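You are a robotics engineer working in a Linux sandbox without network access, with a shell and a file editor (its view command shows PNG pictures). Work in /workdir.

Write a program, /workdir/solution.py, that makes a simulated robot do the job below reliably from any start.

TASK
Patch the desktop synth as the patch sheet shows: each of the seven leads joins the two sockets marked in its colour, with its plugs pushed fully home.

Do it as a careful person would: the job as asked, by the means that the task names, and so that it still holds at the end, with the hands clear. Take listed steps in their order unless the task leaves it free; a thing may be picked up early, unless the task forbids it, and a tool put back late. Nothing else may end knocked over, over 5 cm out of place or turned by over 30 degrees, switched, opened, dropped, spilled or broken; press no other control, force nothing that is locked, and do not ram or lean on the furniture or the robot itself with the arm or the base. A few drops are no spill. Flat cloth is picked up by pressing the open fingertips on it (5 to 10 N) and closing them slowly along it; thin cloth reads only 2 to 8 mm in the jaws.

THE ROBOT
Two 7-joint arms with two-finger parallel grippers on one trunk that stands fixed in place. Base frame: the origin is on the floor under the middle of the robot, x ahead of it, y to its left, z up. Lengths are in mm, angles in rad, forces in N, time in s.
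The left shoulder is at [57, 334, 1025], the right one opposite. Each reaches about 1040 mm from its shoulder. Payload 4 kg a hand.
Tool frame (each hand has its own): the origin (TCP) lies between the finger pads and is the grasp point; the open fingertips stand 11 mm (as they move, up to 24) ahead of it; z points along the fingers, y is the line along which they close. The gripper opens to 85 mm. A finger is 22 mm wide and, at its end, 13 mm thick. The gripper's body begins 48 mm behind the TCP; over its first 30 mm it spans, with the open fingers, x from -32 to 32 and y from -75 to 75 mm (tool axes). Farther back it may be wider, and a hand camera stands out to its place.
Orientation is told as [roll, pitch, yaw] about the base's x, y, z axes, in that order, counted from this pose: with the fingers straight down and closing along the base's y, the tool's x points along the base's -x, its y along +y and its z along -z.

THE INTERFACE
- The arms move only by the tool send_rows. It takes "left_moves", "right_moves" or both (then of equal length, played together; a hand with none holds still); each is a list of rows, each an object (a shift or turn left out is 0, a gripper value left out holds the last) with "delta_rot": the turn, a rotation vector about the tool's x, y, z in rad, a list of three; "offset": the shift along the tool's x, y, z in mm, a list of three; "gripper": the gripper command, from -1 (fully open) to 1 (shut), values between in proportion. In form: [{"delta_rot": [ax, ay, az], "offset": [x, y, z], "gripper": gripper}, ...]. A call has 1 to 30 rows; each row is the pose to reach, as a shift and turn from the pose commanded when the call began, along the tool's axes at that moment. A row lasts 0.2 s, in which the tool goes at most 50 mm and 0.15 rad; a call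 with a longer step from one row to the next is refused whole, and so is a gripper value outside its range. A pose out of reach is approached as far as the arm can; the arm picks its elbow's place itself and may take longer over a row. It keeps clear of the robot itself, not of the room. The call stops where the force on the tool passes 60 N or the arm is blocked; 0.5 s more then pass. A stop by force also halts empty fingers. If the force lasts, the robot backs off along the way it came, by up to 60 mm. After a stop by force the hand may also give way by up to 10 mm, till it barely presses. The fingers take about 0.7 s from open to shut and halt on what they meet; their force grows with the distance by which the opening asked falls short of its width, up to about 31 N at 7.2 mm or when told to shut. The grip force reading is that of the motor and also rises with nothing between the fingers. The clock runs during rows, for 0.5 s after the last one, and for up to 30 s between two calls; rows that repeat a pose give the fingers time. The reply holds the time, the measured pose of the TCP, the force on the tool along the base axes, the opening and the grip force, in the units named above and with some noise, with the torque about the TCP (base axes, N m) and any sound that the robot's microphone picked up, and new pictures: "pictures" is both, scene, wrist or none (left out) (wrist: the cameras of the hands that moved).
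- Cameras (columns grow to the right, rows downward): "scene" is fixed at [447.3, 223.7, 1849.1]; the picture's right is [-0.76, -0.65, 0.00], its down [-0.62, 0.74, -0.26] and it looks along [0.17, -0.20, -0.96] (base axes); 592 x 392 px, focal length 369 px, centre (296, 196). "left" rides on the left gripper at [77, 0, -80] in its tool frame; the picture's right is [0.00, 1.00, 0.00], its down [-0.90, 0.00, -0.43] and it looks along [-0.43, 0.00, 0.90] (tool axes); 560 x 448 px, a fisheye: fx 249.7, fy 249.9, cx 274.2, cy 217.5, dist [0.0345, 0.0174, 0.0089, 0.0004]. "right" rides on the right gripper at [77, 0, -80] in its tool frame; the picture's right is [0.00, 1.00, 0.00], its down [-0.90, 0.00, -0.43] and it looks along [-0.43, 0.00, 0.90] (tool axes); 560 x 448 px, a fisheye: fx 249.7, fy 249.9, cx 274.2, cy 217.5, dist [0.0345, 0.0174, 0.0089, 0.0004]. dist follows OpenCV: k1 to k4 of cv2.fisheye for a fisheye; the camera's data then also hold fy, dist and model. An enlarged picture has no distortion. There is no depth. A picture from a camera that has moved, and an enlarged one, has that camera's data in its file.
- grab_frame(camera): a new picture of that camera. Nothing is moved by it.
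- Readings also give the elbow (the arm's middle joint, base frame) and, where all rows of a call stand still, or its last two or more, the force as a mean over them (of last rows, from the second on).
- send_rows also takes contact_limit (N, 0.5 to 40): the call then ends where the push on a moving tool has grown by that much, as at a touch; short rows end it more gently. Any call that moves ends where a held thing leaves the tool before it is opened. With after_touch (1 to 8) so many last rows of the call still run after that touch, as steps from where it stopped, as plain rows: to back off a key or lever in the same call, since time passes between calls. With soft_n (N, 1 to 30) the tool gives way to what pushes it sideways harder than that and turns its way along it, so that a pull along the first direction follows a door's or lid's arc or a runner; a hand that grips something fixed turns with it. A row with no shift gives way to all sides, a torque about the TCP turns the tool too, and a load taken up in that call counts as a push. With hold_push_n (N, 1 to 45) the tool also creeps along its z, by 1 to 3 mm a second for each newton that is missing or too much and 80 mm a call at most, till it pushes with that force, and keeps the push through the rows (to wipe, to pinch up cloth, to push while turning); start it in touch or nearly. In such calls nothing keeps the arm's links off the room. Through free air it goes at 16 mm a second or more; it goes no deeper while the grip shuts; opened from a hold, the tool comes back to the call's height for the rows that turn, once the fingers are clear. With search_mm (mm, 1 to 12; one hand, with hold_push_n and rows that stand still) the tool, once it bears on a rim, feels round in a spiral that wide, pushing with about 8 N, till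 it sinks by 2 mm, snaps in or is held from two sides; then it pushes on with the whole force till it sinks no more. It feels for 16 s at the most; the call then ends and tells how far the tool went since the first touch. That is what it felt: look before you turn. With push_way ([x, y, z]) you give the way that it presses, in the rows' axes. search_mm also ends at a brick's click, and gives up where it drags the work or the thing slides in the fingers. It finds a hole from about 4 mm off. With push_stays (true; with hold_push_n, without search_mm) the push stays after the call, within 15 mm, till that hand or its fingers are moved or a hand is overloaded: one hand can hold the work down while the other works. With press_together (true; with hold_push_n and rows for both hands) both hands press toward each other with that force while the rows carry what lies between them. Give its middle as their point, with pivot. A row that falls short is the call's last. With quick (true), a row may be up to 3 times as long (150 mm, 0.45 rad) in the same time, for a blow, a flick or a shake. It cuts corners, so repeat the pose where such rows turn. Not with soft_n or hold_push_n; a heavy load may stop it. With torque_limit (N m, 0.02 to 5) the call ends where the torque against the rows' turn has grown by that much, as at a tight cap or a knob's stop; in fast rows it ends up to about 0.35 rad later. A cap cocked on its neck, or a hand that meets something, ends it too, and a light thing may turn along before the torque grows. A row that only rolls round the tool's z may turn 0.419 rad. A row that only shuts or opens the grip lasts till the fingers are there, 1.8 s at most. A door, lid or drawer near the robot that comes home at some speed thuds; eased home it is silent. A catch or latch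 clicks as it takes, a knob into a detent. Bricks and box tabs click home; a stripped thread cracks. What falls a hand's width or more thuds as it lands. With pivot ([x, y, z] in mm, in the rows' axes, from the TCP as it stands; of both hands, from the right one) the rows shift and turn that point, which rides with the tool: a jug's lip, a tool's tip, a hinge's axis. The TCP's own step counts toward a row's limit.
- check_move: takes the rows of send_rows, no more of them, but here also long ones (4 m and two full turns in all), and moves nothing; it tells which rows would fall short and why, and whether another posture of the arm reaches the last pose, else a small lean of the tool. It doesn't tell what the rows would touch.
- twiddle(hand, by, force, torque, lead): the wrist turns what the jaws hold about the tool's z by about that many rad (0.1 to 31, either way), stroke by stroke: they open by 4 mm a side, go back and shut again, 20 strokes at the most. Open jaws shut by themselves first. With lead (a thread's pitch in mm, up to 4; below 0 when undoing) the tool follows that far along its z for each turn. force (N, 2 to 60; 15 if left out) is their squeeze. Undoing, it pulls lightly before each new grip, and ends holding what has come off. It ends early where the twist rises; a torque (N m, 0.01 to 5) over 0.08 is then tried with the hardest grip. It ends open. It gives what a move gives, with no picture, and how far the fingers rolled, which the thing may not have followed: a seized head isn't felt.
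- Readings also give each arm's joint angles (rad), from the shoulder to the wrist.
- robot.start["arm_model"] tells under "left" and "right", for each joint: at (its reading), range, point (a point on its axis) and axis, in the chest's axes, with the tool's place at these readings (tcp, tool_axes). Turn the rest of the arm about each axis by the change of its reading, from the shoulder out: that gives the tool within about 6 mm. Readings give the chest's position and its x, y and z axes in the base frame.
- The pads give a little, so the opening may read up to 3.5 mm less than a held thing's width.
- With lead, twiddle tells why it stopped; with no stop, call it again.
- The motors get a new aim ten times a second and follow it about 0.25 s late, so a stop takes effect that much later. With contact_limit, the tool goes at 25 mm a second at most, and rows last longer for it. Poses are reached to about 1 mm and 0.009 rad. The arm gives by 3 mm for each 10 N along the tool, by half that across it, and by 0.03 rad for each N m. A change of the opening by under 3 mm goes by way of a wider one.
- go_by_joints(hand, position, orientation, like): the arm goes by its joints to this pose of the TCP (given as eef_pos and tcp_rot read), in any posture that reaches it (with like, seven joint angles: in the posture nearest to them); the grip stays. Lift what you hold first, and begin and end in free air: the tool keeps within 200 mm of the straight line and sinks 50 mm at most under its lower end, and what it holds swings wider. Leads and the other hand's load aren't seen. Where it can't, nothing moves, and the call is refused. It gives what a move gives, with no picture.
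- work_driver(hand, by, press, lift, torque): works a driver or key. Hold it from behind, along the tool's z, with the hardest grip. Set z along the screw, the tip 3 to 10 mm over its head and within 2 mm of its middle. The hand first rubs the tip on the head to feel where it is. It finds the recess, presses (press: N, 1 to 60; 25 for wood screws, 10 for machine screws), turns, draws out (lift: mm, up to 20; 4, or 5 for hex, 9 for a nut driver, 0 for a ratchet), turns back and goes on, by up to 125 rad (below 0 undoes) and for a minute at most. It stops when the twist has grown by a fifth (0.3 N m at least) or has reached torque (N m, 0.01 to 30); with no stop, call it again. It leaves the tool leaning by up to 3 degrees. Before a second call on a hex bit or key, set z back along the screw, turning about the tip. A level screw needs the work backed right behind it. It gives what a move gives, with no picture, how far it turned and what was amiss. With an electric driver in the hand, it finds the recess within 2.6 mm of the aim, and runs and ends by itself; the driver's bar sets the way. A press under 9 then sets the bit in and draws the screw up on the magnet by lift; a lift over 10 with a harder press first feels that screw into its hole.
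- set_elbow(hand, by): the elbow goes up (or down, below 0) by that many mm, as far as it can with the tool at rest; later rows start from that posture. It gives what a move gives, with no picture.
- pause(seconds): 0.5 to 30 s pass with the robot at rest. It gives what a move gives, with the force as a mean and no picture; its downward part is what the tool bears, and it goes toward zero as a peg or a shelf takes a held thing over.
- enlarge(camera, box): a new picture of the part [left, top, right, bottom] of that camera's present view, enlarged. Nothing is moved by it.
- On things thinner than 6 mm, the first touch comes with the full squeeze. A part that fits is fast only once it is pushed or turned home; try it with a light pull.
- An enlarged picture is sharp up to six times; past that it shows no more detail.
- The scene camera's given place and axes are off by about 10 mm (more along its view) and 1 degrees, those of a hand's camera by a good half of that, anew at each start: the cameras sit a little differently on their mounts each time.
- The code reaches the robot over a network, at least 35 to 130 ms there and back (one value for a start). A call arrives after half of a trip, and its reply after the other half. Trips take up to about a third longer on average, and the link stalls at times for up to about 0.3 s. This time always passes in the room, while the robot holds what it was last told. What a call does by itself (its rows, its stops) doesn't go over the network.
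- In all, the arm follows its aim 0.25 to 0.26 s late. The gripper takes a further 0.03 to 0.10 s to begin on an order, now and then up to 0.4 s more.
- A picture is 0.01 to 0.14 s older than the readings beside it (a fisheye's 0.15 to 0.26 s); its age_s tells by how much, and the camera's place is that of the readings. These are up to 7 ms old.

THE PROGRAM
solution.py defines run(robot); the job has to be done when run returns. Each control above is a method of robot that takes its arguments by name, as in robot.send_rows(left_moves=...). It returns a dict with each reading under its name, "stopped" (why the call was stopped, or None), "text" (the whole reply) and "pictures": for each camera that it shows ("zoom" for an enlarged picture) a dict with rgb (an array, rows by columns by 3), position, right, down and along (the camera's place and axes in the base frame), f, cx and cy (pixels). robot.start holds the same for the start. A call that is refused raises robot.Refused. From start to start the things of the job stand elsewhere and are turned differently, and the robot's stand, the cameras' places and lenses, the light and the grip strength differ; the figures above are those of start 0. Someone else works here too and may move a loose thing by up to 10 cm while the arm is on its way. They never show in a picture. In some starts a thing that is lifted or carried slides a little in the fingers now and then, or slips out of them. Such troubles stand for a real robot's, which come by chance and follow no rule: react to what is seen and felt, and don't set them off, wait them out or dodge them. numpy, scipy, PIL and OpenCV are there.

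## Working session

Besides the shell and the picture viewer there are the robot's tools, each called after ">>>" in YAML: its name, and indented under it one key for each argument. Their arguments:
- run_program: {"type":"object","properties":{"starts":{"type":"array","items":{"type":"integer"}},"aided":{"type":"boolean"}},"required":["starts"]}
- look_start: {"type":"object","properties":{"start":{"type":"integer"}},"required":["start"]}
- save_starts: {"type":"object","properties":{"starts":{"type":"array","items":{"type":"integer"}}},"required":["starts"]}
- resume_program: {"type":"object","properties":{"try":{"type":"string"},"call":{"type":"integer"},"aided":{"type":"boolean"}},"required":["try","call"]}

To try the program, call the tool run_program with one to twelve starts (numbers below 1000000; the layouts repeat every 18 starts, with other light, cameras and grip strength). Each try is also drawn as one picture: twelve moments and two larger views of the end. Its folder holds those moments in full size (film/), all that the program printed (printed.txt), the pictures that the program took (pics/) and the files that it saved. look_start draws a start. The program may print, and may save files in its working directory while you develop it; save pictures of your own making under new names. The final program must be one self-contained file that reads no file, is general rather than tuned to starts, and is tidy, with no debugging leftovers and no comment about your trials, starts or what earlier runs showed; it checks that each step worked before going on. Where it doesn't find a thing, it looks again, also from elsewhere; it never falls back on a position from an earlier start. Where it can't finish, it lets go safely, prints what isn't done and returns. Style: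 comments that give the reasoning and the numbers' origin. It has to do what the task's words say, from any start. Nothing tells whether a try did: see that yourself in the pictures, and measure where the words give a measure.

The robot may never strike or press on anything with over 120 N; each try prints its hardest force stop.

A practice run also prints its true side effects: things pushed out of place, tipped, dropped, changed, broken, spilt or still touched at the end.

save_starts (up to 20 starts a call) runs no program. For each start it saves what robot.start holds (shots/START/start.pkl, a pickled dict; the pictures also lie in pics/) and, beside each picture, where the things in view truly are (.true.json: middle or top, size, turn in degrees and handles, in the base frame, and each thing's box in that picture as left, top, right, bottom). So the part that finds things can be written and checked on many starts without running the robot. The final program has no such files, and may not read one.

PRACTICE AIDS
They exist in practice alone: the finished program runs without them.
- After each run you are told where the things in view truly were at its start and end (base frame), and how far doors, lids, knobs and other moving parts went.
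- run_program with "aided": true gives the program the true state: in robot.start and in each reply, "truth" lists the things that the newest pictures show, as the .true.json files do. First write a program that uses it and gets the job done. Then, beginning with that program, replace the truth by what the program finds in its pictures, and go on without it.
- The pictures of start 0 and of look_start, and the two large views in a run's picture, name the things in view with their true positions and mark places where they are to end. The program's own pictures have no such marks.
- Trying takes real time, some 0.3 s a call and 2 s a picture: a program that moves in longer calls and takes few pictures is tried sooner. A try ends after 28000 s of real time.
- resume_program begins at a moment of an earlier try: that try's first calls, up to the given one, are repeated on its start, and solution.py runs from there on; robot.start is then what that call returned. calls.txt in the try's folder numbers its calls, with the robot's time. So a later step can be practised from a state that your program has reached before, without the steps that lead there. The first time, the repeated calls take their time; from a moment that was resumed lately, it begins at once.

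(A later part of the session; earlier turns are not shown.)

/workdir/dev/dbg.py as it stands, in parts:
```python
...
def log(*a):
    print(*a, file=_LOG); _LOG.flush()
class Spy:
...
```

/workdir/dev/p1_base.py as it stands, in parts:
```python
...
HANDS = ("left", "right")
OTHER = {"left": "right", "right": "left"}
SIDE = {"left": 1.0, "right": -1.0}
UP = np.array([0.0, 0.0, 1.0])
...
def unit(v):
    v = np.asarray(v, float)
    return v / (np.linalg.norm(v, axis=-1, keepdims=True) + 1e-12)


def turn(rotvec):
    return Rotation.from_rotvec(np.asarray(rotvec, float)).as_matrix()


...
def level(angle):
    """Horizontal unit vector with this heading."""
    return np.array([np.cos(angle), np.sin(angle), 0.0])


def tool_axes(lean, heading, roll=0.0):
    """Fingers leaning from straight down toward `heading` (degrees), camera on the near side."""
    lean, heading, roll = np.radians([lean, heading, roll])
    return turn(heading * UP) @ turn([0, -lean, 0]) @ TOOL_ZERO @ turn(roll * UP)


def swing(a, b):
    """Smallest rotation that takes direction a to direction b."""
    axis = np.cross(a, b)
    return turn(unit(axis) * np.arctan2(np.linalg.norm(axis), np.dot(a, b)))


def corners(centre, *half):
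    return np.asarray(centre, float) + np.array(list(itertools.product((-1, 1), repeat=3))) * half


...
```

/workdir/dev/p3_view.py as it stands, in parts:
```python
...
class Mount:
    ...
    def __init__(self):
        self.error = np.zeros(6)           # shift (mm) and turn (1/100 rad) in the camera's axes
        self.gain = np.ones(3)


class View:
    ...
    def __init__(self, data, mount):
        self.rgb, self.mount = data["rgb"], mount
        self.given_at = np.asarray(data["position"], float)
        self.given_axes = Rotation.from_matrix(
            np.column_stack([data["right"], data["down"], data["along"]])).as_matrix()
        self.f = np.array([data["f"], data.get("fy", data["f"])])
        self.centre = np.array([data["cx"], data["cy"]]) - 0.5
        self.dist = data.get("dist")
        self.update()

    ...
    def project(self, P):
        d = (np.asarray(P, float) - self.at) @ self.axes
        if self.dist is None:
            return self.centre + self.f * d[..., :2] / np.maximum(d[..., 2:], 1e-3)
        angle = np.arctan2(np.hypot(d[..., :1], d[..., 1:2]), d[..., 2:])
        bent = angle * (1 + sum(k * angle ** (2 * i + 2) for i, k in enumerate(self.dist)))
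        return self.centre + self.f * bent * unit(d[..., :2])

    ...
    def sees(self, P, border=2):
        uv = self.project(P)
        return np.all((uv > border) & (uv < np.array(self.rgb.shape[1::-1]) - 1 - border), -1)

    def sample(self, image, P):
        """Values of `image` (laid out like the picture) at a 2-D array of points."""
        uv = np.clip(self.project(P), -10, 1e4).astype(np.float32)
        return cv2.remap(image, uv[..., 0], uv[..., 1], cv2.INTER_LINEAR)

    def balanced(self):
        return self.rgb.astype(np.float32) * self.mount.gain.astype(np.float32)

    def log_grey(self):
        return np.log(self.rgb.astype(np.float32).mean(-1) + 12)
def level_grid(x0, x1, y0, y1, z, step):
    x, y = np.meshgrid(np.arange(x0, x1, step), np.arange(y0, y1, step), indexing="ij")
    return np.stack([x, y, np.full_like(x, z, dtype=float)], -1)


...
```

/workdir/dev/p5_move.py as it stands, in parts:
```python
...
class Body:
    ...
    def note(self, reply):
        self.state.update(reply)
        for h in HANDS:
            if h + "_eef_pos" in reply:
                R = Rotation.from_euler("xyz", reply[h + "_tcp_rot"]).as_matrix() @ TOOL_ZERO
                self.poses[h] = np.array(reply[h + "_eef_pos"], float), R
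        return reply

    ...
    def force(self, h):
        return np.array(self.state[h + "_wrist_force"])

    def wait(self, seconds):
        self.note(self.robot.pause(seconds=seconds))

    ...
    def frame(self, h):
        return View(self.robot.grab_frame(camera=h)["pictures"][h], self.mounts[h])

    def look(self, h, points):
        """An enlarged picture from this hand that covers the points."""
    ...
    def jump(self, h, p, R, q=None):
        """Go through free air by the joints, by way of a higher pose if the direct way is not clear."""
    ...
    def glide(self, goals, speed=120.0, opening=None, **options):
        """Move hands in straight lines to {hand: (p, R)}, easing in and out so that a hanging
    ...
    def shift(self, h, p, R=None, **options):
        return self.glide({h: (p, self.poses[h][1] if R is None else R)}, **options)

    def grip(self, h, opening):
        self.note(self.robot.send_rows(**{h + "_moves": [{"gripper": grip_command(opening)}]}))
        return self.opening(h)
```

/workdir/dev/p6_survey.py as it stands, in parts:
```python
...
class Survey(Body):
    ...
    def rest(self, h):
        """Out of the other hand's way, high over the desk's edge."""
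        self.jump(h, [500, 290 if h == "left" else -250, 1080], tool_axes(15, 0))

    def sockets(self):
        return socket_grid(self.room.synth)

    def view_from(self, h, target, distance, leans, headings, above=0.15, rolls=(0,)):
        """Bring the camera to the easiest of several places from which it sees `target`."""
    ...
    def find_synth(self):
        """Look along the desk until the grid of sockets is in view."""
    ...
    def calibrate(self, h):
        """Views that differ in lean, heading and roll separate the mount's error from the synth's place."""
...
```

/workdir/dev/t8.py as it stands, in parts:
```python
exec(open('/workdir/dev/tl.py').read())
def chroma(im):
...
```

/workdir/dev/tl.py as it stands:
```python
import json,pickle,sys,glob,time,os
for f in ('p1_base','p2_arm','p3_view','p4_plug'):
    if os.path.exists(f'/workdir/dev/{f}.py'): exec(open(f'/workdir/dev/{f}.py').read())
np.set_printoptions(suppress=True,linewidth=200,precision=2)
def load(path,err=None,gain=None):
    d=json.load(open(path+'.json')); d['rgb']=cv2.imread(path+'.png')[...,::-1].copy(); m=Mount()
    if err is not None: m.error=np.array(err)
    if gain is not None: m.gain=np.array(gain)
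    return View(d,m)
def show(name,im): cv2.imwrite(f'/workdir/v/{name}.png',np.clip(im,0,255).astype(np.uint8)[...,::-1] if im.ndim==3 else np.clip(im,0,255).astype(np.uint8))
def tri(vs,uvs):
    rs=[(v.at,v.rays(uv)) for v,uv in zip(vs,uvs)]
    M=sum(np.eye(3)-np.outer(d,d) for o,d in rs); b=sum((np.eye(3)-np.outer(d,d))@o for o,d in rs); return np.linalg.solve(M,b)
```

View /workdir/v/a.png

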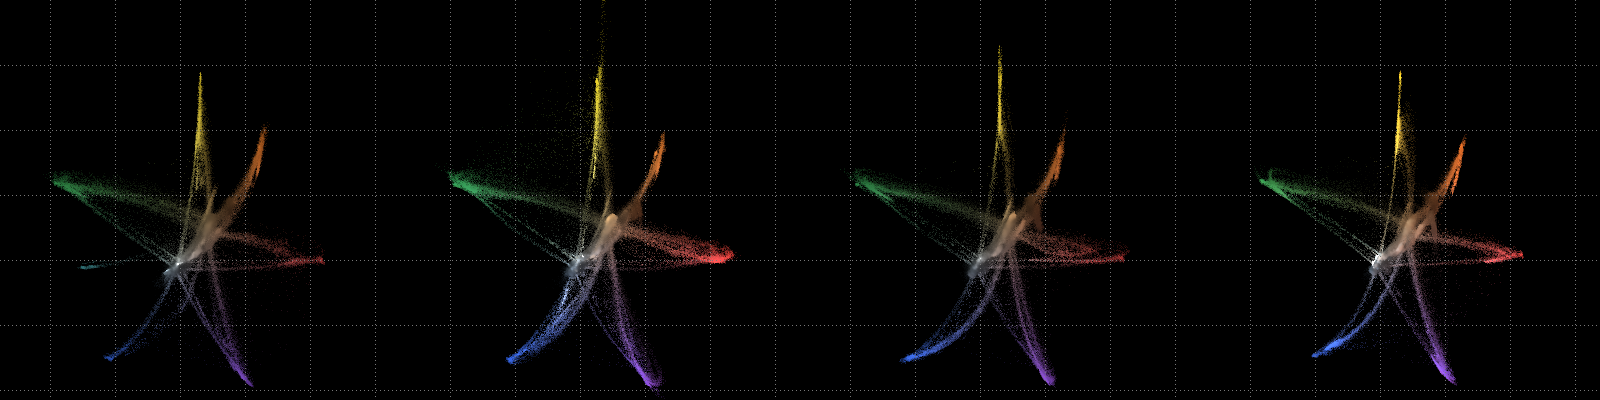

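```bash
cd /workdir
python - <<'E'
import re
s=open('/workdir/dev/p3_view.py').read()
s=s.replace("        self.gain = np.ones(3)\n","        self.cast = np.zeros(2)            # what a grey thing reads in `chroma`\n")
s=s.replace('''    def balanced(self):
        return self.rgb.astype(np.float32) * self.mount.gain.astype(np.float32)

''','')
open('/workdir/dev/p3_view.py','w').write(s)
s=open('/workdir/dev/tl.py').read()
s=s.replace("    if gain is not None: m.gain=np.array(gain)\n","    if cast is not None: m.cast=np.array(cast)\n").replace("gain=None","cast=None")
open('/workdir/dev/tl.py','w').write(s)
E
cat > dev/p4_plug.py <<'E'
# --------------------------------------------------------------------------- colours

# Each colour as a line from pale (with a highlight on it) to deep, in log(R/G), log(G/B).
# The desk's wood is the reference that takes a camera's colour cast out.
WOOD = np.array([0.22, 0.26])
TINTS = {"red": ((0.55, 0.03), (1.4, 0.0)), "yellow": ((0.12, 0.70), (0.2, 2.2)),
         "white": ((0.02, 0.02), (-0.04, -0.08)), "green": ((-0.42, 0.34), (-1.2, 0.75)),
         "blue": ((-0.16, -0.38), (-0.7, -0.9)), "orange": ((0.47, 0.56), (0.68, 1.25)),
         "purple": ((0.25, -0.45), (0.65, -1.15)), "wood": ((0.17, 0.20), (0.30, 0.35))}
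COLOURS = [name for name in TINTS if name != "wood"]


def chroma(rgb):
    logs = np.log(np.asarray(rgb, np.float32) + 6)
    return logs[..., :2] - logs[..., 1:]


def colour_cast(view, desk_points):
    tint = chroma(view.sample(view.rgb, desk_points))[view.sees(desk_points)]
    return np.median(tint[tint.min(1) > 0.08], axis=0) - WOOD


def tint_gaps(tint):
    """Distance from each entry of TINTS, stacked along a new first axis."""
    gaps = []
    for pale, deep in np.float32(list(TINTS.values())):
        line = deep - pale
        share = np.clip((tint - pale) @ line / (line @ line), 0, 1)
        gaps.append(np.linalg.norm(tint - pale - share[..., None] * line, axis=-1))
    return np.array(gaps)


def colour_map(view, colour):
    """For each pixel, from 0 to 1: how surely it has this colour."""
    if not view.colours:
        smooth = cv2.GaussianBlur(view.rgb.astype(np.float32), (0, 0), 1.0)
        gaps = tint_gaps(chroma(smooth) - view.mount.cast.astype(np.float32))
        weights = np.exp((gaps.min(0) - gaps) / 0.04)
        view.colours = dict(zip(TINTS, weights / weights.sum(0)))
        # White is a grey that is brighter than the wood around it.
        grey = np.log(smooth.mean(-1) + 12)
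        wood = view.colours["wood"] + 1e-4
        around = cv2.blur(grey * wood, (151, 151)) / cv2.blur(wood, (151, 151))
        view.colours["grey"] = view.colours["white"]
        view.colours["white"] = view.colours["grey"] * np.clip((grey - around + 0.2) / 0.3, 0, 1)
    return view.colours[colour]


# --------------------------------------------------------------------------- plugs

# A plug along its axis, from the shoulder that meets the socket: the pin's tip, and where the
# metal collar, the barrel and the conical strain relief end.
TIP, COLLAR, BARREL, RELIEF = 30.0, -4.0, -36.0, -46.0
PIN_RADIUS, BARREL_RADIUS = 3.1, 7.0


class Plug:
    def __init__(self, at, way, score=0.0):
        self.at, self.way, self.score = np.array(at, float), unit(way), score

    def point(self, s):
        return self.at + np.multiply.outer(s, self.way)

    def box(self, margin):
        return np.concatenate([corners(self.point(s), margin, margin, margin) for s in (TIP, RELIEF)])

    def moved(self, R, shift=0.0):
        return Plug(R @ self.at + shift, R @ self.way, self.score)


def across(eye, at, way):
    """Unit vectors square to a plug: sideways in the picture, and toward the camera."""
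    side = unit(np.cross(way, eye - at))
    return side, np.cross(side, way)


def plug_pattern(colour):
    """Sample points (along, sideways, toward the camera) with weights: the barrel and the start
    of the cable have the colour; what lies beside them and ahead of the barrel has not."""
    rows = []
    for along, sideways, radius, weight in (
            (np.arange(-34, -5, 4.0), (-5.2, -2, 2, 5.2), BARREL_RADIUS, 0.8),
            ((-40, -44, -49, -54), (-1, 1), 2.5, 0.2),
            (np.arange(-34, -5, 4.0), (-9.5, 9.5), 0, -0.7),
            ((-43, -47, -51), (-6.5, 6.5), 0, -0.35),
            ((4, 8, 12, 18), (-6, 6), 0, -0.35),
            ((36, 39, 42) if colour == "white" else (-2, 8, 12), (-1.5, 1.5), 7 if colour != "white" else 0, -0.3)):
        cells = list(itertools.product(along, sideways))
        rows += [(s, t, np.sqrt(max(radius ** 2 - t * t, 0)) if s < 0 else 0, weight / len(cells))
                 for s, t in cells]
    return np.array(rows)[:, :3], np.array(rows)[:, 3]


def pattern_scores(view, colour, middles, ways):
    """How well plugs with these barrel middles and directions match, up to 1."""
    local, weights = plug_pattern(colour)
    local = local - [(COLLAR + BARREL) / 2, 0, 0]
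    axes = np.stack([ways, *across(view.at, middles, ways)], 1)
    return view.sample(colour_map(view, colour), middles[:, None] + local @ axes) @ weights


def find_plugs(view, colour, origin, normal, ways, allowed=None, depths=(0.0,)):
    """Plugs of one colour, best first. Their barrels are looked for in the plane through `origin`
    (or `depths` off it), pointing one of the `ways`; `allowed` tells which places may hold one."""
    share = colour_map(view, colour)
    scale = view.f[0] / np.linalg.norm(origin - view.at)           # pixels to the mm
    thick = ndimage.distance_transform_edt(cv2.GaussianBlur(share, (0, 0), 0.8 * scale) > 0.45)
    rows, cols = np.nonzero(thick[::2, ::2] > 2.0 * scale)
    thick, rays = thick[2 * rows, 2 * cols], view.rays(2 * np.column_stack([cols, rows]))
    reach = (origin - view.at) @ normal / (rays @ normal)
    places, thick = view.at + rays * reach[:, None], thick * reach / view.f[0]
    keep = (reach > 0) & (thick > 3.4) & (thick < 13)             # wider than a cable, no broad thing
    if allowed is not None:
        keep &= allowed(places)
    places, thick, plugs = places[keep], thick[keep], []
    first, second = np.linalg.svd([normal])[2][1:]
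    for _ in range(60):
        if not len(places):
            break
        seed = places[abs(thick - BARREL_RADIUS).argmin()]
        far = np.linalg.norm(places - seed, axis=1) > 11
        places, thick = places[far], thick[far]
        middle, options = seed, np.array(ways)
        for step, shifts in ((4.0, depths), (1.6, (0.0,)), (0.7, (0.0,))):
            middles = np.array([middle + step * (a * first + b * second) + c * unit(middle - view.at)
                                for a in range(-2, 3) for b in range(-2, 3) for c in shifts])
            scores = pattern_scores(view, colour, np.repeat(middles, len(options), 0),
                                    np.tile(options, (len(middles), 1)))
            i, j = divmod(scores.argmax(), len(options))
            middle, way = middles[i], options[j]
            options = np.array([turn(k * step * 0.015 * normal) @ way for k in range(-2, 3)])
            if scores.max() < 0.2:
                break
        plugs.append(Plug(middle - way * (COLLAR + BARREL) / 2, way, scores.max()))
    best = []
    for plug in sorted(plugs, key=lambda plug: -plug.score):
        if plug.score > 0.35 and all(np.linalg.norm(np.cross(
                plug.point(-20) - other.point(-20), unit(other.at - view.at))) > 12.5 for other in best):
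            best.append(plug)
    return best


def plug_edges(eye, at, way):
    """A plug's edges as seen from `eye`: rows of points, and the direction across each edge."""
    side, toward = across(eye, at, way)
    sight, gap = unit(eye - at), (eye - at) @ toward
    steps, points, normals = np.linspace(0, 1, 9)[:, None], [], []
    for radius, spans in ((BARREL_RADIUS, ((-34, -25), (-24, -15), (-14, -6))),
                          (PIN_RADIUS, ((7, 16), (17, 26)))):
        lean = radius / gap
        for (a, b), sign in itertools.product(spans, (-1, 1)):
            rim = radius * (sign * np.sqrt(1 - lean ** 2) * side + lean * toward)
            points.append(at + (a + (b - a) * steps) * way + rim)
            normals.append(sign * side)
    angles = (steps - 0.5) * 1.4
    along = unit(way - sight * (sight @ way))
    for s in (COLLAR, BARREL):
        points.append(at + s * way + BARREL_RADIUS * (np.sin(angles) * side + np.cos(angles) * toward))
        normals.append(along)
    points.append(at + (TIP - PIN_RADIUS) * way + PIN_RADIUS * (np.sin(angles) * side + np.cos(angles) * along))
    normals.append(along)
    return np.array(points), np.array(normals)


def fit_plug(views, guess, prior):
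    """Refine a plug's pose on its edges in one or more pictures. `prior(at, way)` gives further
    misses, each divided by its spread. The score is the share of the edges that fit."""
    first, second = np.linalg.svd([guess.way])[2][1:]
    images = [view.rgb.astype(np.float32) for view in views]

    def pose(x):
        return guess.at + x[:3], unit(guess.way + (x[3] * first + x[4] * second) / 30)

    def misses(x):
        out = [prior(*pose(x))]
        for view, (wanted, direction, weight) in zip(views, found):
            uv = view.project(plug_edges(view.at, *pose(x))[0]).mean(1)
            out.append(weight * (np.sum(uv * direction, 1) - wanted) / 0.08)
        return np.concatenate(out)

    x = np.zeros(5)
    for reach in (2.2, 1.2, 0.7, 0.5):
        found, offsets = [], np.arange(-2 * reach - 0.6, 2 * reach + 0.61, 0.1)
        for view, image in zip(views, images):
            points, normals = plug_edges(view.at, *pose(x))
            strips = points[:, :, None] + offsets[:, None] * normals[:, None, None]
            profile = view.sample(image, strips.reshape(-1, len(offsets), 3)).reshape(strips.shape).mean(1)
            slope = np.linalg.norm(ndimage.gaussian_filter1d(profile, 2.0, axis=1, order=1, mode="nearest"), axis=-1)
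            peak = np.clip((slope * np.exp(-0.5 * (offsets / reach) ** 2)).argmax(1), 3, len(offsets) - 4)
            near = peak[:, None] + np.arange(-3, 4)
            power = np.take_along_axis(slope, near, 1)
            share = power - power.min(1, keepdims=True) + 1e-6
            offset = np.sum(offsets[near] * share, 1) / share.sum(1)
            middle = view.project(points).mean(1)
            step = view.project(points + normals[:, None]).mean(1) - middle
            direction = step / np.sum(step ** 2, 1, keepdims=True)         # pixels to mm across the edge
            weight = np.clip(power.max(1) / 4, 0, 1) * view.sees(points).all(1)
            found.append((np.sum(middle * direction, 1) + offset, direction, weight))
        x = least_squares(misses, x, loss="cauchy", f_scale=max(1.5, 5 * reach - 2)).x
    edge_misses = misses(x)[len(prior(*pose(x))):]
    weights = np.concatenate([weight for _, _, weight in found])
    plug = Plug(*pose(x), np.sum(weights * (abs(edge_misses) < 3 * weights)) / len(weights))
    plug.misses, plug.weights = edge_misses * 0.08 / np.maximum(weights, 1e-3), weights
    return plug


E
sed -i 's/        self.rgb, self.mount = data\["rgb"\], mount/        self.rgb, self.mount, self.colours = data["rgb"], mount, {}/' dev/p3_view.py
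cat >> dev/tl.py <<'E'
def draw(view,plugs,sc=1,label=True):
    im=cv2.resize(view.rgb,None,fx=sc,fy=sc,interpolation=cv2.INTER_CUBIC); im=(255*(im/255.)**.8).astype(np.uint8)
    for p in plugs:
        pts,_=plug_edges(view.at,p.at,p.way)
        for u in ((view.project(pts.reshape(-1,3))+.5)*sc-.5)[::1 if sc>1 else 2]:
            if 0<=u[0]<im.shape[1]-1 and 0<=u[1]<im.shape[0]-1: im[int(round(u[1])),int(round(u[0]))]=(0,255,255)
        u=(view.project(p.point(TIP))*sc).astype(int)
        if label: cv2.putText(im,'%.2f'%p.score,(int(u[0])-15,int(u[1])-3),0,.45,(255,255,255),1)
    return im
E
cat > dev/t9.py <<'E'
exec(open('/workdir/dev/tl.py').read())
EL=[-3.44,-3.78,0.99,-0.325,-0.954,-1.235]; ER=[7.11,0.97,11.12,0.90,0.42,-0.20]
P='runs/005_start0/pics/'
cl=colour_cast(load(P+'019_zoom',EL),level_grid(540,900,-400,600,740,5.)); cr=colour_cast(load(P+'003_zoom',ER),level_grid(540,900,-400,600,740,5.)); print(cl,cr)
out=[]
v=load(P+'030_zoom',EL,cl); t=time.time()
ps=find_plugs(v,'blue',np.array([640,430,747.]),UP,[level(a) for a in np.arange(36)*np.pi/18]); print(time.time()-t)
fs=[]
for p in ps:
    f=fit_plug([v],p,lambda at,w:np.array([(at[2]-747)/20,w[2]/.5])); fs.append(f); print(p.at,p.way,p.score,'->',f.at,f.way,f.score,'\n',f.misses,f.weights)
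print(time.time()-t)
out.append(draw(v,fs,1.4))
for n in ('046','047','038'):
    v=load(P+n+'_zoom',ER,cr); o=np.array([680,300,870.]); nrm=unit((o-v.at)*[1,1,0])
    ps=find_plugs(v,'blue',o,nrm,[turn(a*nrm)@-UP for a in np.radians([-20,-10,0,10,20])],depths=(-40,-20,0,20,40))
    fs=[]
    for p in ps:
        f=fit_plug([v],p,lambda at,w:w[:2]/.3); fs.append(f); print(p.at,p.way,p.score,'->',f.at,f.way,f.score,'\n',f.misses,f.weights)
    if n=='046': out.append(draw(v,fs,1.4))
show('a',np.hstack(out))
E
python dev/t9.py
```

```text
[0.03 0.05] [-0.03  0.02]
0.8170287609100342
[630.04 426.27 747.  ] [-0.89 -0.45  0.  ] 0.99994342731284 -> [630.82 426.   746.17] [-0.89 -0.46  0.01] 0.6827277 
 [-0.04 -0.31 -0.07 -0.27 -0.12 -0.23  0.71 -0.02  0.61  0.09 -0.03 -0.01  0.04] [1.   1.   1.   1.   1.   1.   1.   1.   1.   0.88 1.   1.   1.  ]
[651.08 384.99 747.  ] [-0.87 -0.5   0.  ] 0.9999405504149681 -> [651.34 386.56 746.39] [-0.89 -0.46  0.02] 0.8411559 
 [-0.07 -0.08 -0.08 -0.07 -0.08 -0.06  0.46  0.02  0.5   0.05 -0.03 -0.01  0.05] [1.   1.   1.   1.   1.   1.   1.   1.   1.   0.94 1.   1.   1.  ]
[680.45 443.44 747.  ] [0.98 0.21 0.  ] 0.5827625040138921 -> [682.01 446.02 746.18] [0.96 0.27 0.03] 0.3260654 
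 [-0.04 -0.02 -0.02  0.78  0.04  0.19 -0.15  0.21 -0.26  0.19  0.14 -0.02 -0.04] [0.66 1.   0.71 0.89 1.   0.12 0.21 0.05 0.05 0.02 0.11 0.19 0.18]
[699.09 418.28 747.  ] [0.77 0.64 0.  ] 0.5662381072258623 -> [701.   418.47 740.08] [ 0.76  0.65 -0.  ] 0.40559995 
 [ 0.01 -0.21 -0.3   0.1   0.27 -0.01 -0.08 -0.24  0.28  0.06  0.1  -0.04 -0.02] [0.7  1.   0.24 1.   0.1  1.   0.58 0.08 0.91 0.5  0.11 0.1  0.21]
1.2293405532836914
[702.08 301.33 851.27] [ 0.02 -0.03 -1.  ] 0.99995627956032 -> [695.6  295.67 856.23] [-0.07 -0.14 -0.99] 0.9230769 
 [ 0.02 -0.02 -0.02  0.01  0.01  0.05  0.05  0.03  0.06  0.05 -0.45  0.03  0.  ] [1. 1. 1. 1. 1. 1. 1. 1. 1. 1. 1. 1. 1.]
[703.45 300.43 850.86] [ 0.05 -0.07 -1.  ] 0.9999566883883343 -> [695.51 295.61 856.26] [-0.07 -0.14 -0.99] 0.9180375 
 [ 0.03 -0.01 -0.02  0.    0.    0.06  0.05  0.02  0.05  0.05 -0.39  0.03  0.01] [1.   1.   1.   1.   1.   1.   1.   0.93 1.   1.   1.   1.   1.  ]
[702.67 300.25 852.45] [ 0.05 -0.06 -1.  ] 0.9999545708968026 -> [695.54 295.81 856.98] [-0.07 -0.13 -0.99] 0.91502124 
 [ 0.03 -0.02 -0.    0.01 -0.02  0.05  0.07  0.03  0.06  0.05 -0.45  0.03  0.  ] [1.  1.  1.  1.  1.  1.  1.  0.9 1.  1.  1.  1.  1. ]
```

View /workdir/v/a.png

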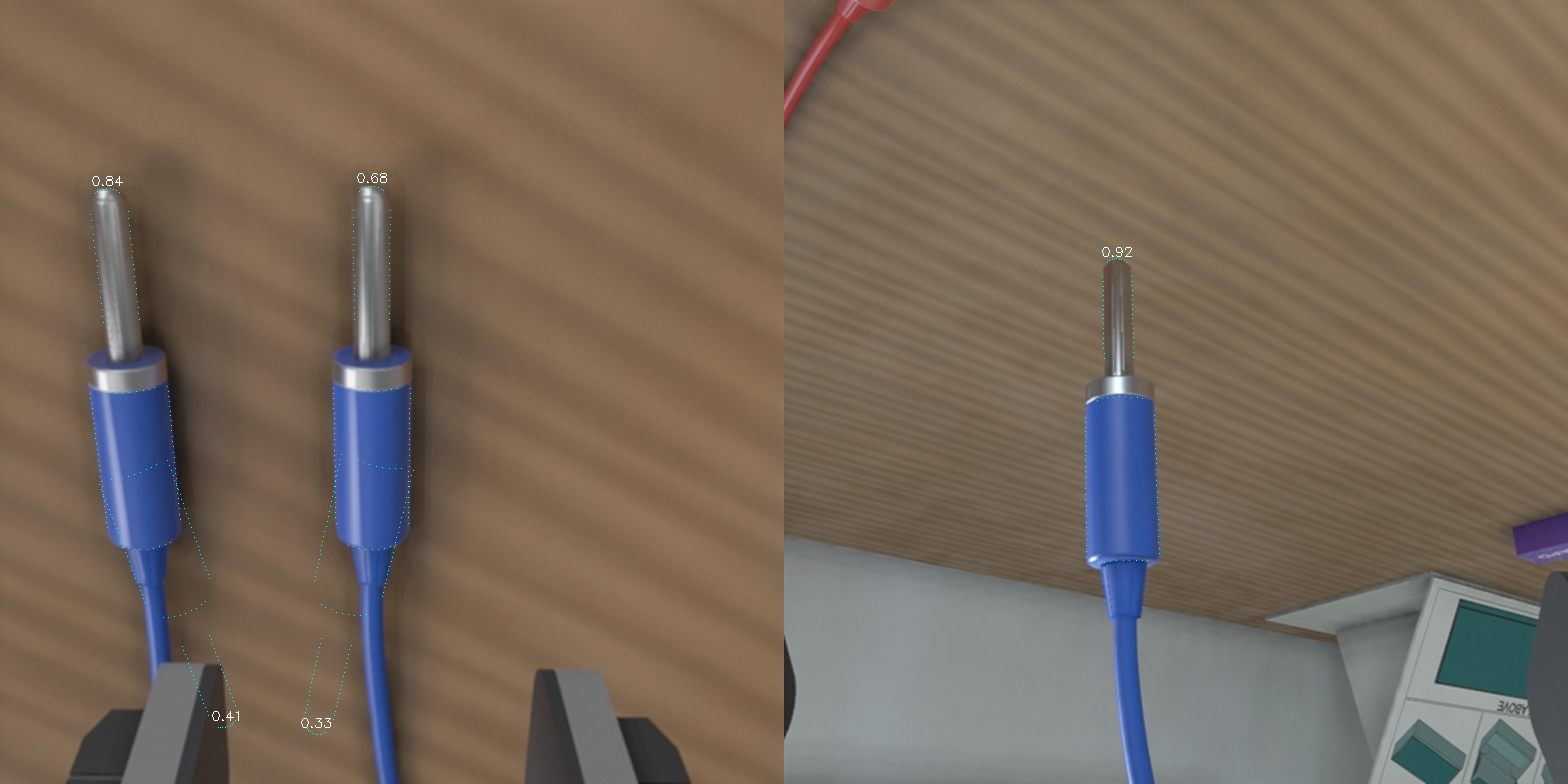

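```bash
cd /workdir; python - <<'E'
s=open('/workdir/dev/p4_plug.py').read()
a=s.index("    best = []\n"); b=s.index("def plug_edges")
s=s[:a]+'''    best = []
    for plug in sorted(plugs, key=lambda plug: -plug.score):
        barrel = view.project(plug.point([-32, -20, -8]))[:, None]
        if plug.score > 0.35 and all(np.linalg.norm(barrel - view.project(
                other.point(np.arange(RELIEF, 0, 4))), axis=-1).min() > 8 * scale for other in best):
            best.append(plug)
    return best


'''+s[b:]
a=s.index("    angles = (steps - 0.5) * 1.4"); b=s.index("def fit_plug")
s=s[:a]+'''    along = unit(way - sight * (sight @ way))
    # The barrel's end is told by its outline beside the relief: the far rim if seen from behind.
    rear = np.sign((eye - at) @ way - BARREL) * toward
    for s, radius, depth, angles in (
            (COLLAR, BARREL_RADIUS, toward, (steps - 0.5) * 1.4),
            (BARREL, BARREL_RADIUS, rear, np.sign(steps - 0.45) * 0.8 + (steps - 0.5) * 0.3),
            (TIP - PIN_RADIUS, PIN_RADIUS, along, (steps - 0.5) * 1.4)):
        points.append(at + s * way + radius * (np.sin(angles) * side + np.cos(angles) * depth))
        normals.append(along)
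    return np.array(points), np.array(normals)


'''+s[b:]
open('/workdir/dev/p4_plug.py','w').write(s)
E
python dev/t9.py
cat > dev/e4.py <<'E'
LEAN = 35.0
GRIP_AT = np.array([0.0, 0.0, 15.0])
GRIP_S = -26.0
LEVEL_WAYS = [level(a) for a in np.arange(36) * np.pi / 18]
def P3(v): return np.round(np.asarray(v, float), 3).tolist()
class Job(Survey):
    def place(self, h, p, R, tol=0.5, **kw):
        r = self.shift(h, p, R, **kw)
        for _ in range(2):
            if r['stopped'] or np.linalg.norm(self.poses[h][0] - p) < tol: break
            r = self.shift(h, p, R)
        return r
    def see_hanging(self, h, colour, guess, margin):
        view = self.look(h, guess.box(margin))
        o = guess.point(-20); n = unit((o - view.at) * [1, 1, 0])
        ps = find_plugs(view, colour, o, n, [turn(a * n) @ -UP for a in np.radians([-20, -10, 0, 10, 20])], depths=np.linspace(-1, 1, 5) * margin)
        log('  hanging', [(P3(p.at), round(float(p.score), 2)) for p in ps])
        f = fit_plug([view], ps[0], lambda at, w: w[:2] / 0.04)
        log('  fit', P3(f.at), P3(f.way), f.score, P3(f.misses))
        return view, f
    def take(self, h, colour, guess, heading):
        R0 = tool_axes(LEAN, heading - SIDE[h] * 20)
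        self.jump(h, guess.point(GRIP_S) - R0 @ [0, 0, 125], R0); self.grip(h, 85); self.wait(2)
        v1, f = self.see_hanging(h, colour, guess, 55)
        R = tool_axes(LEAN, heading)
        self.shift(h, f.point(GRIP_S) - R @ (GRIP_AT + [-15, 0, 25]), R, opening=50)
        v2, f = self.see_hanging(h, colour, f, 18)
        f = fit_plug([v1, v2], f, lambda at, w: w[:2] / 0.3)
        log('  joint', P3(f.at), P3(f.way), f.score, P3(f.misses))
        self.place(h, f.point(GRIP_S) - R @ GRIP_AT, R, tol=1.0)
        self.grip(h, 0)
        p, R = self.poses[h]
        self.held[h] = f.moved(R.T, -R.T @ p)
        log('  before grasp, tool frame', P3(self.held[h].at), P3(self.held[h].way))
    def in_hand(self, h, colour, cross=False):
        p, R = self.poses[h]
        g = self.held[h]; g = Plug(g.at * [1, 0, 1], g.way * [1, 0, 1])
        views = [self.look(h, g.moved(R, p).box(12))]
        p, R = self.poses[h]
        f = fit_plug(views, g.moved(R, p), lambda at, w: np.r_[(R.T @ (at - p) - g.at) / 3, (R.T @ w - g.way) / 0.05])
        k = f.moved(R.T, -R.T @ p); log('  in hand', h, P3(k.at), P3(k.way), f.score, P3(f.misses))
        if cross:
            views.append(self.look(OTHER[h], f.box(12)))
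            f = fit_plug(views, f, lambda at, w: np.r_[(R.T @ (at - p) - g.at) / 3, (R.T @ w - g.way) / 0.05])
            k = f.moved(R.T, -R.T @ p); log('  stereo', h, P3(k.at), P3(k.way), f.score, P3(f.misses))
        self.held[h] = k
    def holding(self, h, at, heading):
        k = self.held[h]
        R = tool_axes(LEAN, heading); R = swing(R @ k.way, -UP) @ R
        return at - R @ k.at, R

def run(robot):
    b = Job(Spy(robot)); b.held = {}
    try:
        h = b.find_synth()
        b.room.walls[0] = b.room.synth[1] - 500
        for h in ('right', 'left'):
            b.rest(OTHER[h]); b.calibrate(h)
            b.mounts[h].cast = colour_cast(b.frame(h), level_grid(540, 900, -400, 600, 740, 5.))
        log('synth', P3(b.room.synth), b.misfit, [(P3(m.error), P3(m.cast)) for m in b.mounts.values()])
        colour, P, Q = 'yellow', 'left', 'right'
        sy = b.room.synth
        c = np.array([585, sy[1] + 10, 747.])
        b.view_from(P, c, 260, (0, 10), (-80,), above=0.1)
        v = b.look(P, corners(c, 90, 130, 0))
        ps = find_plugs(v, colour, c, UP, LEVEL_WAYS); log([(P3(p.at), P3(p.way), p.score) for p in ps])
        f = fit_plug([v], ps[0], lambda at, w: np.array([(at[2] - 747) / 1.5, w[2] / .03]))
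        R = tool_axes(0, np.degrees(np.arctan2(-f.way[1], -f.way[0]))); c = f.point(-20); c[2] = 765
        b.shift(P, c + [0, 0, 40], R, opening=36); b.place(P, c, R, tol=1); b.grip(P, 0)
        b.shift(P, c + [0, 0, 310])
        H = np.array([600, sy[1], 795.])
        hd = -SIDE[P] * 80; R = tool_axes(0, hd)
        b.shift(P, H - 78 * level(np.radians(hd)) + [0, 0, 275], R)
        b.take(Q, colour, Plug(H, -UP), -SIDE[Q] * 35)
        b.in_hand(Q, colour)
        # stage 2
        hq = -SIDE[Q] * 75; Rq = tool_axes(10, hq); pq = H - 70 * level(np.radians(hq)) + [0, 0, 200]
        H2 = pq + 100 * level(np.radians(hq)); H2[2] = 795
        Rp = tool_axes(LEAN, -SIDE[P] * 45)
        b.glide({Q: (pq, Rq), P: (H2 + [0, 0, 40] - Rp @ [0, 0, 18] - 15 * level(np.radians(-SIDE[P] * 45)), Rp)})
        b.frame(P); b.robot.enlarge(camera='scene', box=[240, 110, 440, 290])
        b.grip(P, 85)
        b.frame(P)
        b.take(P, colour, Plug(H2, -UP), -SIDE[P] * 35)
        b.robot.enlarge(camera='scene', box=[240, 110, 440, 290])
        b.glide({h: b.holding(h, H + [0, SIDE[h] * 60, 110], -SIDE[h] * 35) for h in HANDS})
        for h in HANDS: b.in_hand(h, colour, cross=True)
        S = b.sockets(); tg = {'left': S[1], 'right': S[11]}
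        b.glide({'left': b.holding('left', tg['left'] + [0, 0, 100], -35), 'right': b.holding('right', tg['left'] + [-20, -125, 120], 35)})
        for h in HANDS:
            p, R = b.holding(h, tg[h] + [0, 0, 34], -SIDE[h] * 35)
            b.shift(h, p + [0, 0, 60], R); b.place(h, p, R, tol=0.3)
            b.look(h, corners(tg[h] + [0, 0, 25], 30, 30, 35))
            b.wait(0.5)
            for k in range(10):
                r = b.shift(h, p - [0, 0, 4 * (k + 1)], R, contact_limit=12)
                log('   depth', P3(b.poses[h][0] - p + [0, 0, 34]), P3(b.force(h)), b.state[h + '_torque'])
                if r['stopped']: break
            b.look(h, corners(tg[h] + [0, 0, 25], 30, 30, 35))
            if h == 'left':
                b.note(b.robot.send_rows(**{h + '_moves': [{}] * 15}, hold_push_n=20, push_way=(R.T @ -UP).tolist()))
            else:
                b.note(b.robot.send_rows(**{h + '_moves': [{}] * 3}, hold_push_n=20, search_mm=4, push_way=(R.T @ -UP).tolist()))
            log('   depth', P3(b.poses[h][0] - p + [0, 0, 34]), P3(b.force(h)), b.state[h + '_torque'])
            b.look(h, corners(tg[h] + [0, 0, 25], 30, 30, 35))
            b.grip(h, 26)
            b.shift(h, b.poses[h][0] - 110 * R[:, 2])
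            b.look(h, corners(tg[h] + [0, 0, 55], 60, 60, 65))
            b.shift(h, b.poses[h][0] + [-30, SIDE[h] * 80, 40])
        b.robot.enlarge(camera='scene', box=[200, 90, 400, 270])
    except Exception: log(_tb.format_exc())
    _pk.dump(b.robot.calls, open('calls.pkl', 'wb'))
E
cat > dev/b.sh <<'E'
#!/bin/bash
cd /workdir/dev; cat p1_base.py p2_arm.py p3_view.py p4_plug.py p5_move.py p6_survey.py "$@" > ../solution.py; python -m py_compile ../solution.py
E
chmod +x dev/b.sh; dev/b.sh dbg.py e4.py
```

```text
[0.03 0.05] [-0.03  0.02]
0.55765700340271
[630.04 426.27 747.  ] [-0.89 -0.45  0.  ] 0.99994342731284 -> [630.81 426.   746.21] [-0.89 -0.46  0.01] 0.6827834 
 [-0.04 -0.31 -0.07 -0.27 -0.12 -0.23  0.71 -0.02  0.61  0.09 -0.03 -0.01  0.05] [1.   1.   1.   1.   1.   1.   1.   1.   1.   0.88 1.   1.   1.  ]
[651.08 384.99 747.  ] [-0.87 -0.5   0.  ] 0.9999405504149681 -> [651.37 386.58 746.36] [-0.89 -0.46  0.01] 0.8410924 
 [-0.07 -0.07 -0.07 -0.07 -0.08 -0.06  0.4   0.02  0.5   0.05 -0.03 -0.01  0.05] [1.   1.   1.   1.   1.   1.   1.   1.   1.   0.93 1.   1.   1.  ]
0.751384973526001
[702.08 301.33 851.27] [ 0.02 -0.03 -1.  ] 0.99995627956032 -> [697.78 296.83 851.85] [ 0.05 -0.05 -1.  ] 0.9230769 
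 [ 0.07  0.03 -0.    0.02 -0.    0.02 -0.03 -0.05 -0.05 -0.05 -0.02  1.17  0.01] [1. 1. 1. 1. 1. 1. 1. 1. 1. 1. 1. 1. 1.]
[703.45 300.43 850.86] [ 0.05 -0.07 -1.  ] 0.9999566883883343 -> [695.93 295.85 855.67] [-0.06 -0.13 -0.99] 0.99539495 
 [ 0.02 -0.02 -0.03 -0.01 -0.01  0.05  0.05  0.02  0.04  0.04 -0.    0.01 -0.  ] [1.   1.   1.   1.   1.   1.   1.   0.94 1.   1.   1.   1.   1.  ]
[702.67 300.25 852.45] [ 0.05 -0.06 -1.  ] 0.9999545708968026 -> [695.97 296.06 856.37] [-0.06 -0.12 -0.99] 0.9922892 
 [ 0.02 -0.02 -0.02 -0.02 -0.04  0.04  0.06  0.02  0.05  0.04  0.    0.   -0.  ] [1.  1.  1.  1.  1.  1.  1.  0.9 1.  1.  1.  1.  1. ]
```

>>> run_program:
  starts: [0]

```text
start 0: the program ran to its end; ended at 154 s after 102 calls; force stops 0; side effects: none; picture: runs/006_start0/film.png
truly, at the start (base frame, mm): red synth lead middle [798.0, 206.0, 747.0]; red synth plug middle [699.0, 175.0, 748.0], turned -64.0 degrees; red synth plug middle [703.0, 236.0, 747.0], turned -93.0 degrees; yellow synth lead middle [587.0, -139.0, 743.0]; yellow synth plug middle [551.0, -46.0, 747.0], turned 174.0 degrees; yellow synth plug middle [594.0, -39.0, 747.0], turned 68.0 degrees; white synth lead middle [831.0, -365.0, 743.0]; white synth plug middle [733.0, -385.0, 747.0], turned -96.0 degrees; white synth plug middle [734.0, -341.0, 747.0], turned 93.0 degrees; green synth lead middle [692.0, -317.0, 743.0]; green synth plug middle [596.0, -353.0, 747.0], turned -95.0 degrees; green synth plug middle [595.0, -309.0, 747.0], turned 125.0 degrees; blue synth lead middle [733.0, 456.0, 743.0]; blue synth plug middle [657.0, 391.0, 747.0], turned -83.0 degrees; blue synth plug middle [636.0, 430.0, 747.0], turned 135.0 degrees; orange synth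 lead middle [664.0, -422.0, 743.0]
truly, at the end (base frame, mm): red synth lead middle [798.0, 206.0, 747.0]; red synth plug middle [699.0, 175.0, 748.0], turned -64.0 degrees; red synth plug middle [703.0, 236.0, 747.0], turned -93.0 degrees; yellow synth lead middle [744.0, -12.0, 888.0]; yellow synth plug middle [690.0, -40.0, 822.0], turned 63.0 degrees; yellow synth plug middle [734.0, 43.0, 803.0], turned -113.0 degrees; white synth lead middle [831.0, -365.0, 743.0]; white synth plug middle [733.0, -385.0, 747.0], turned -96.0 degrees; white synth plug middle [734.0, -341.0, 747.0], turned 93.0 degrees; green synth lead middle [692.0, -317.0, 743.0]; green synth plug middle [596.0, -353.0, 747.0], turned -95.0 degrees; green synth plug middle [595.0, -309.0, 747.0], turned 125.0 degrees; blue synth lead middle [733.0, 456.0, 743.0]; blue synth plug middle [657.0, 391.0, 747.0], turned -83.0 degrees; blue synth plug middle [636.0, 430.0, 747.0], turned 135.0 degrees; orange synth lead middle [664.0, -422.0, 743.0]
```

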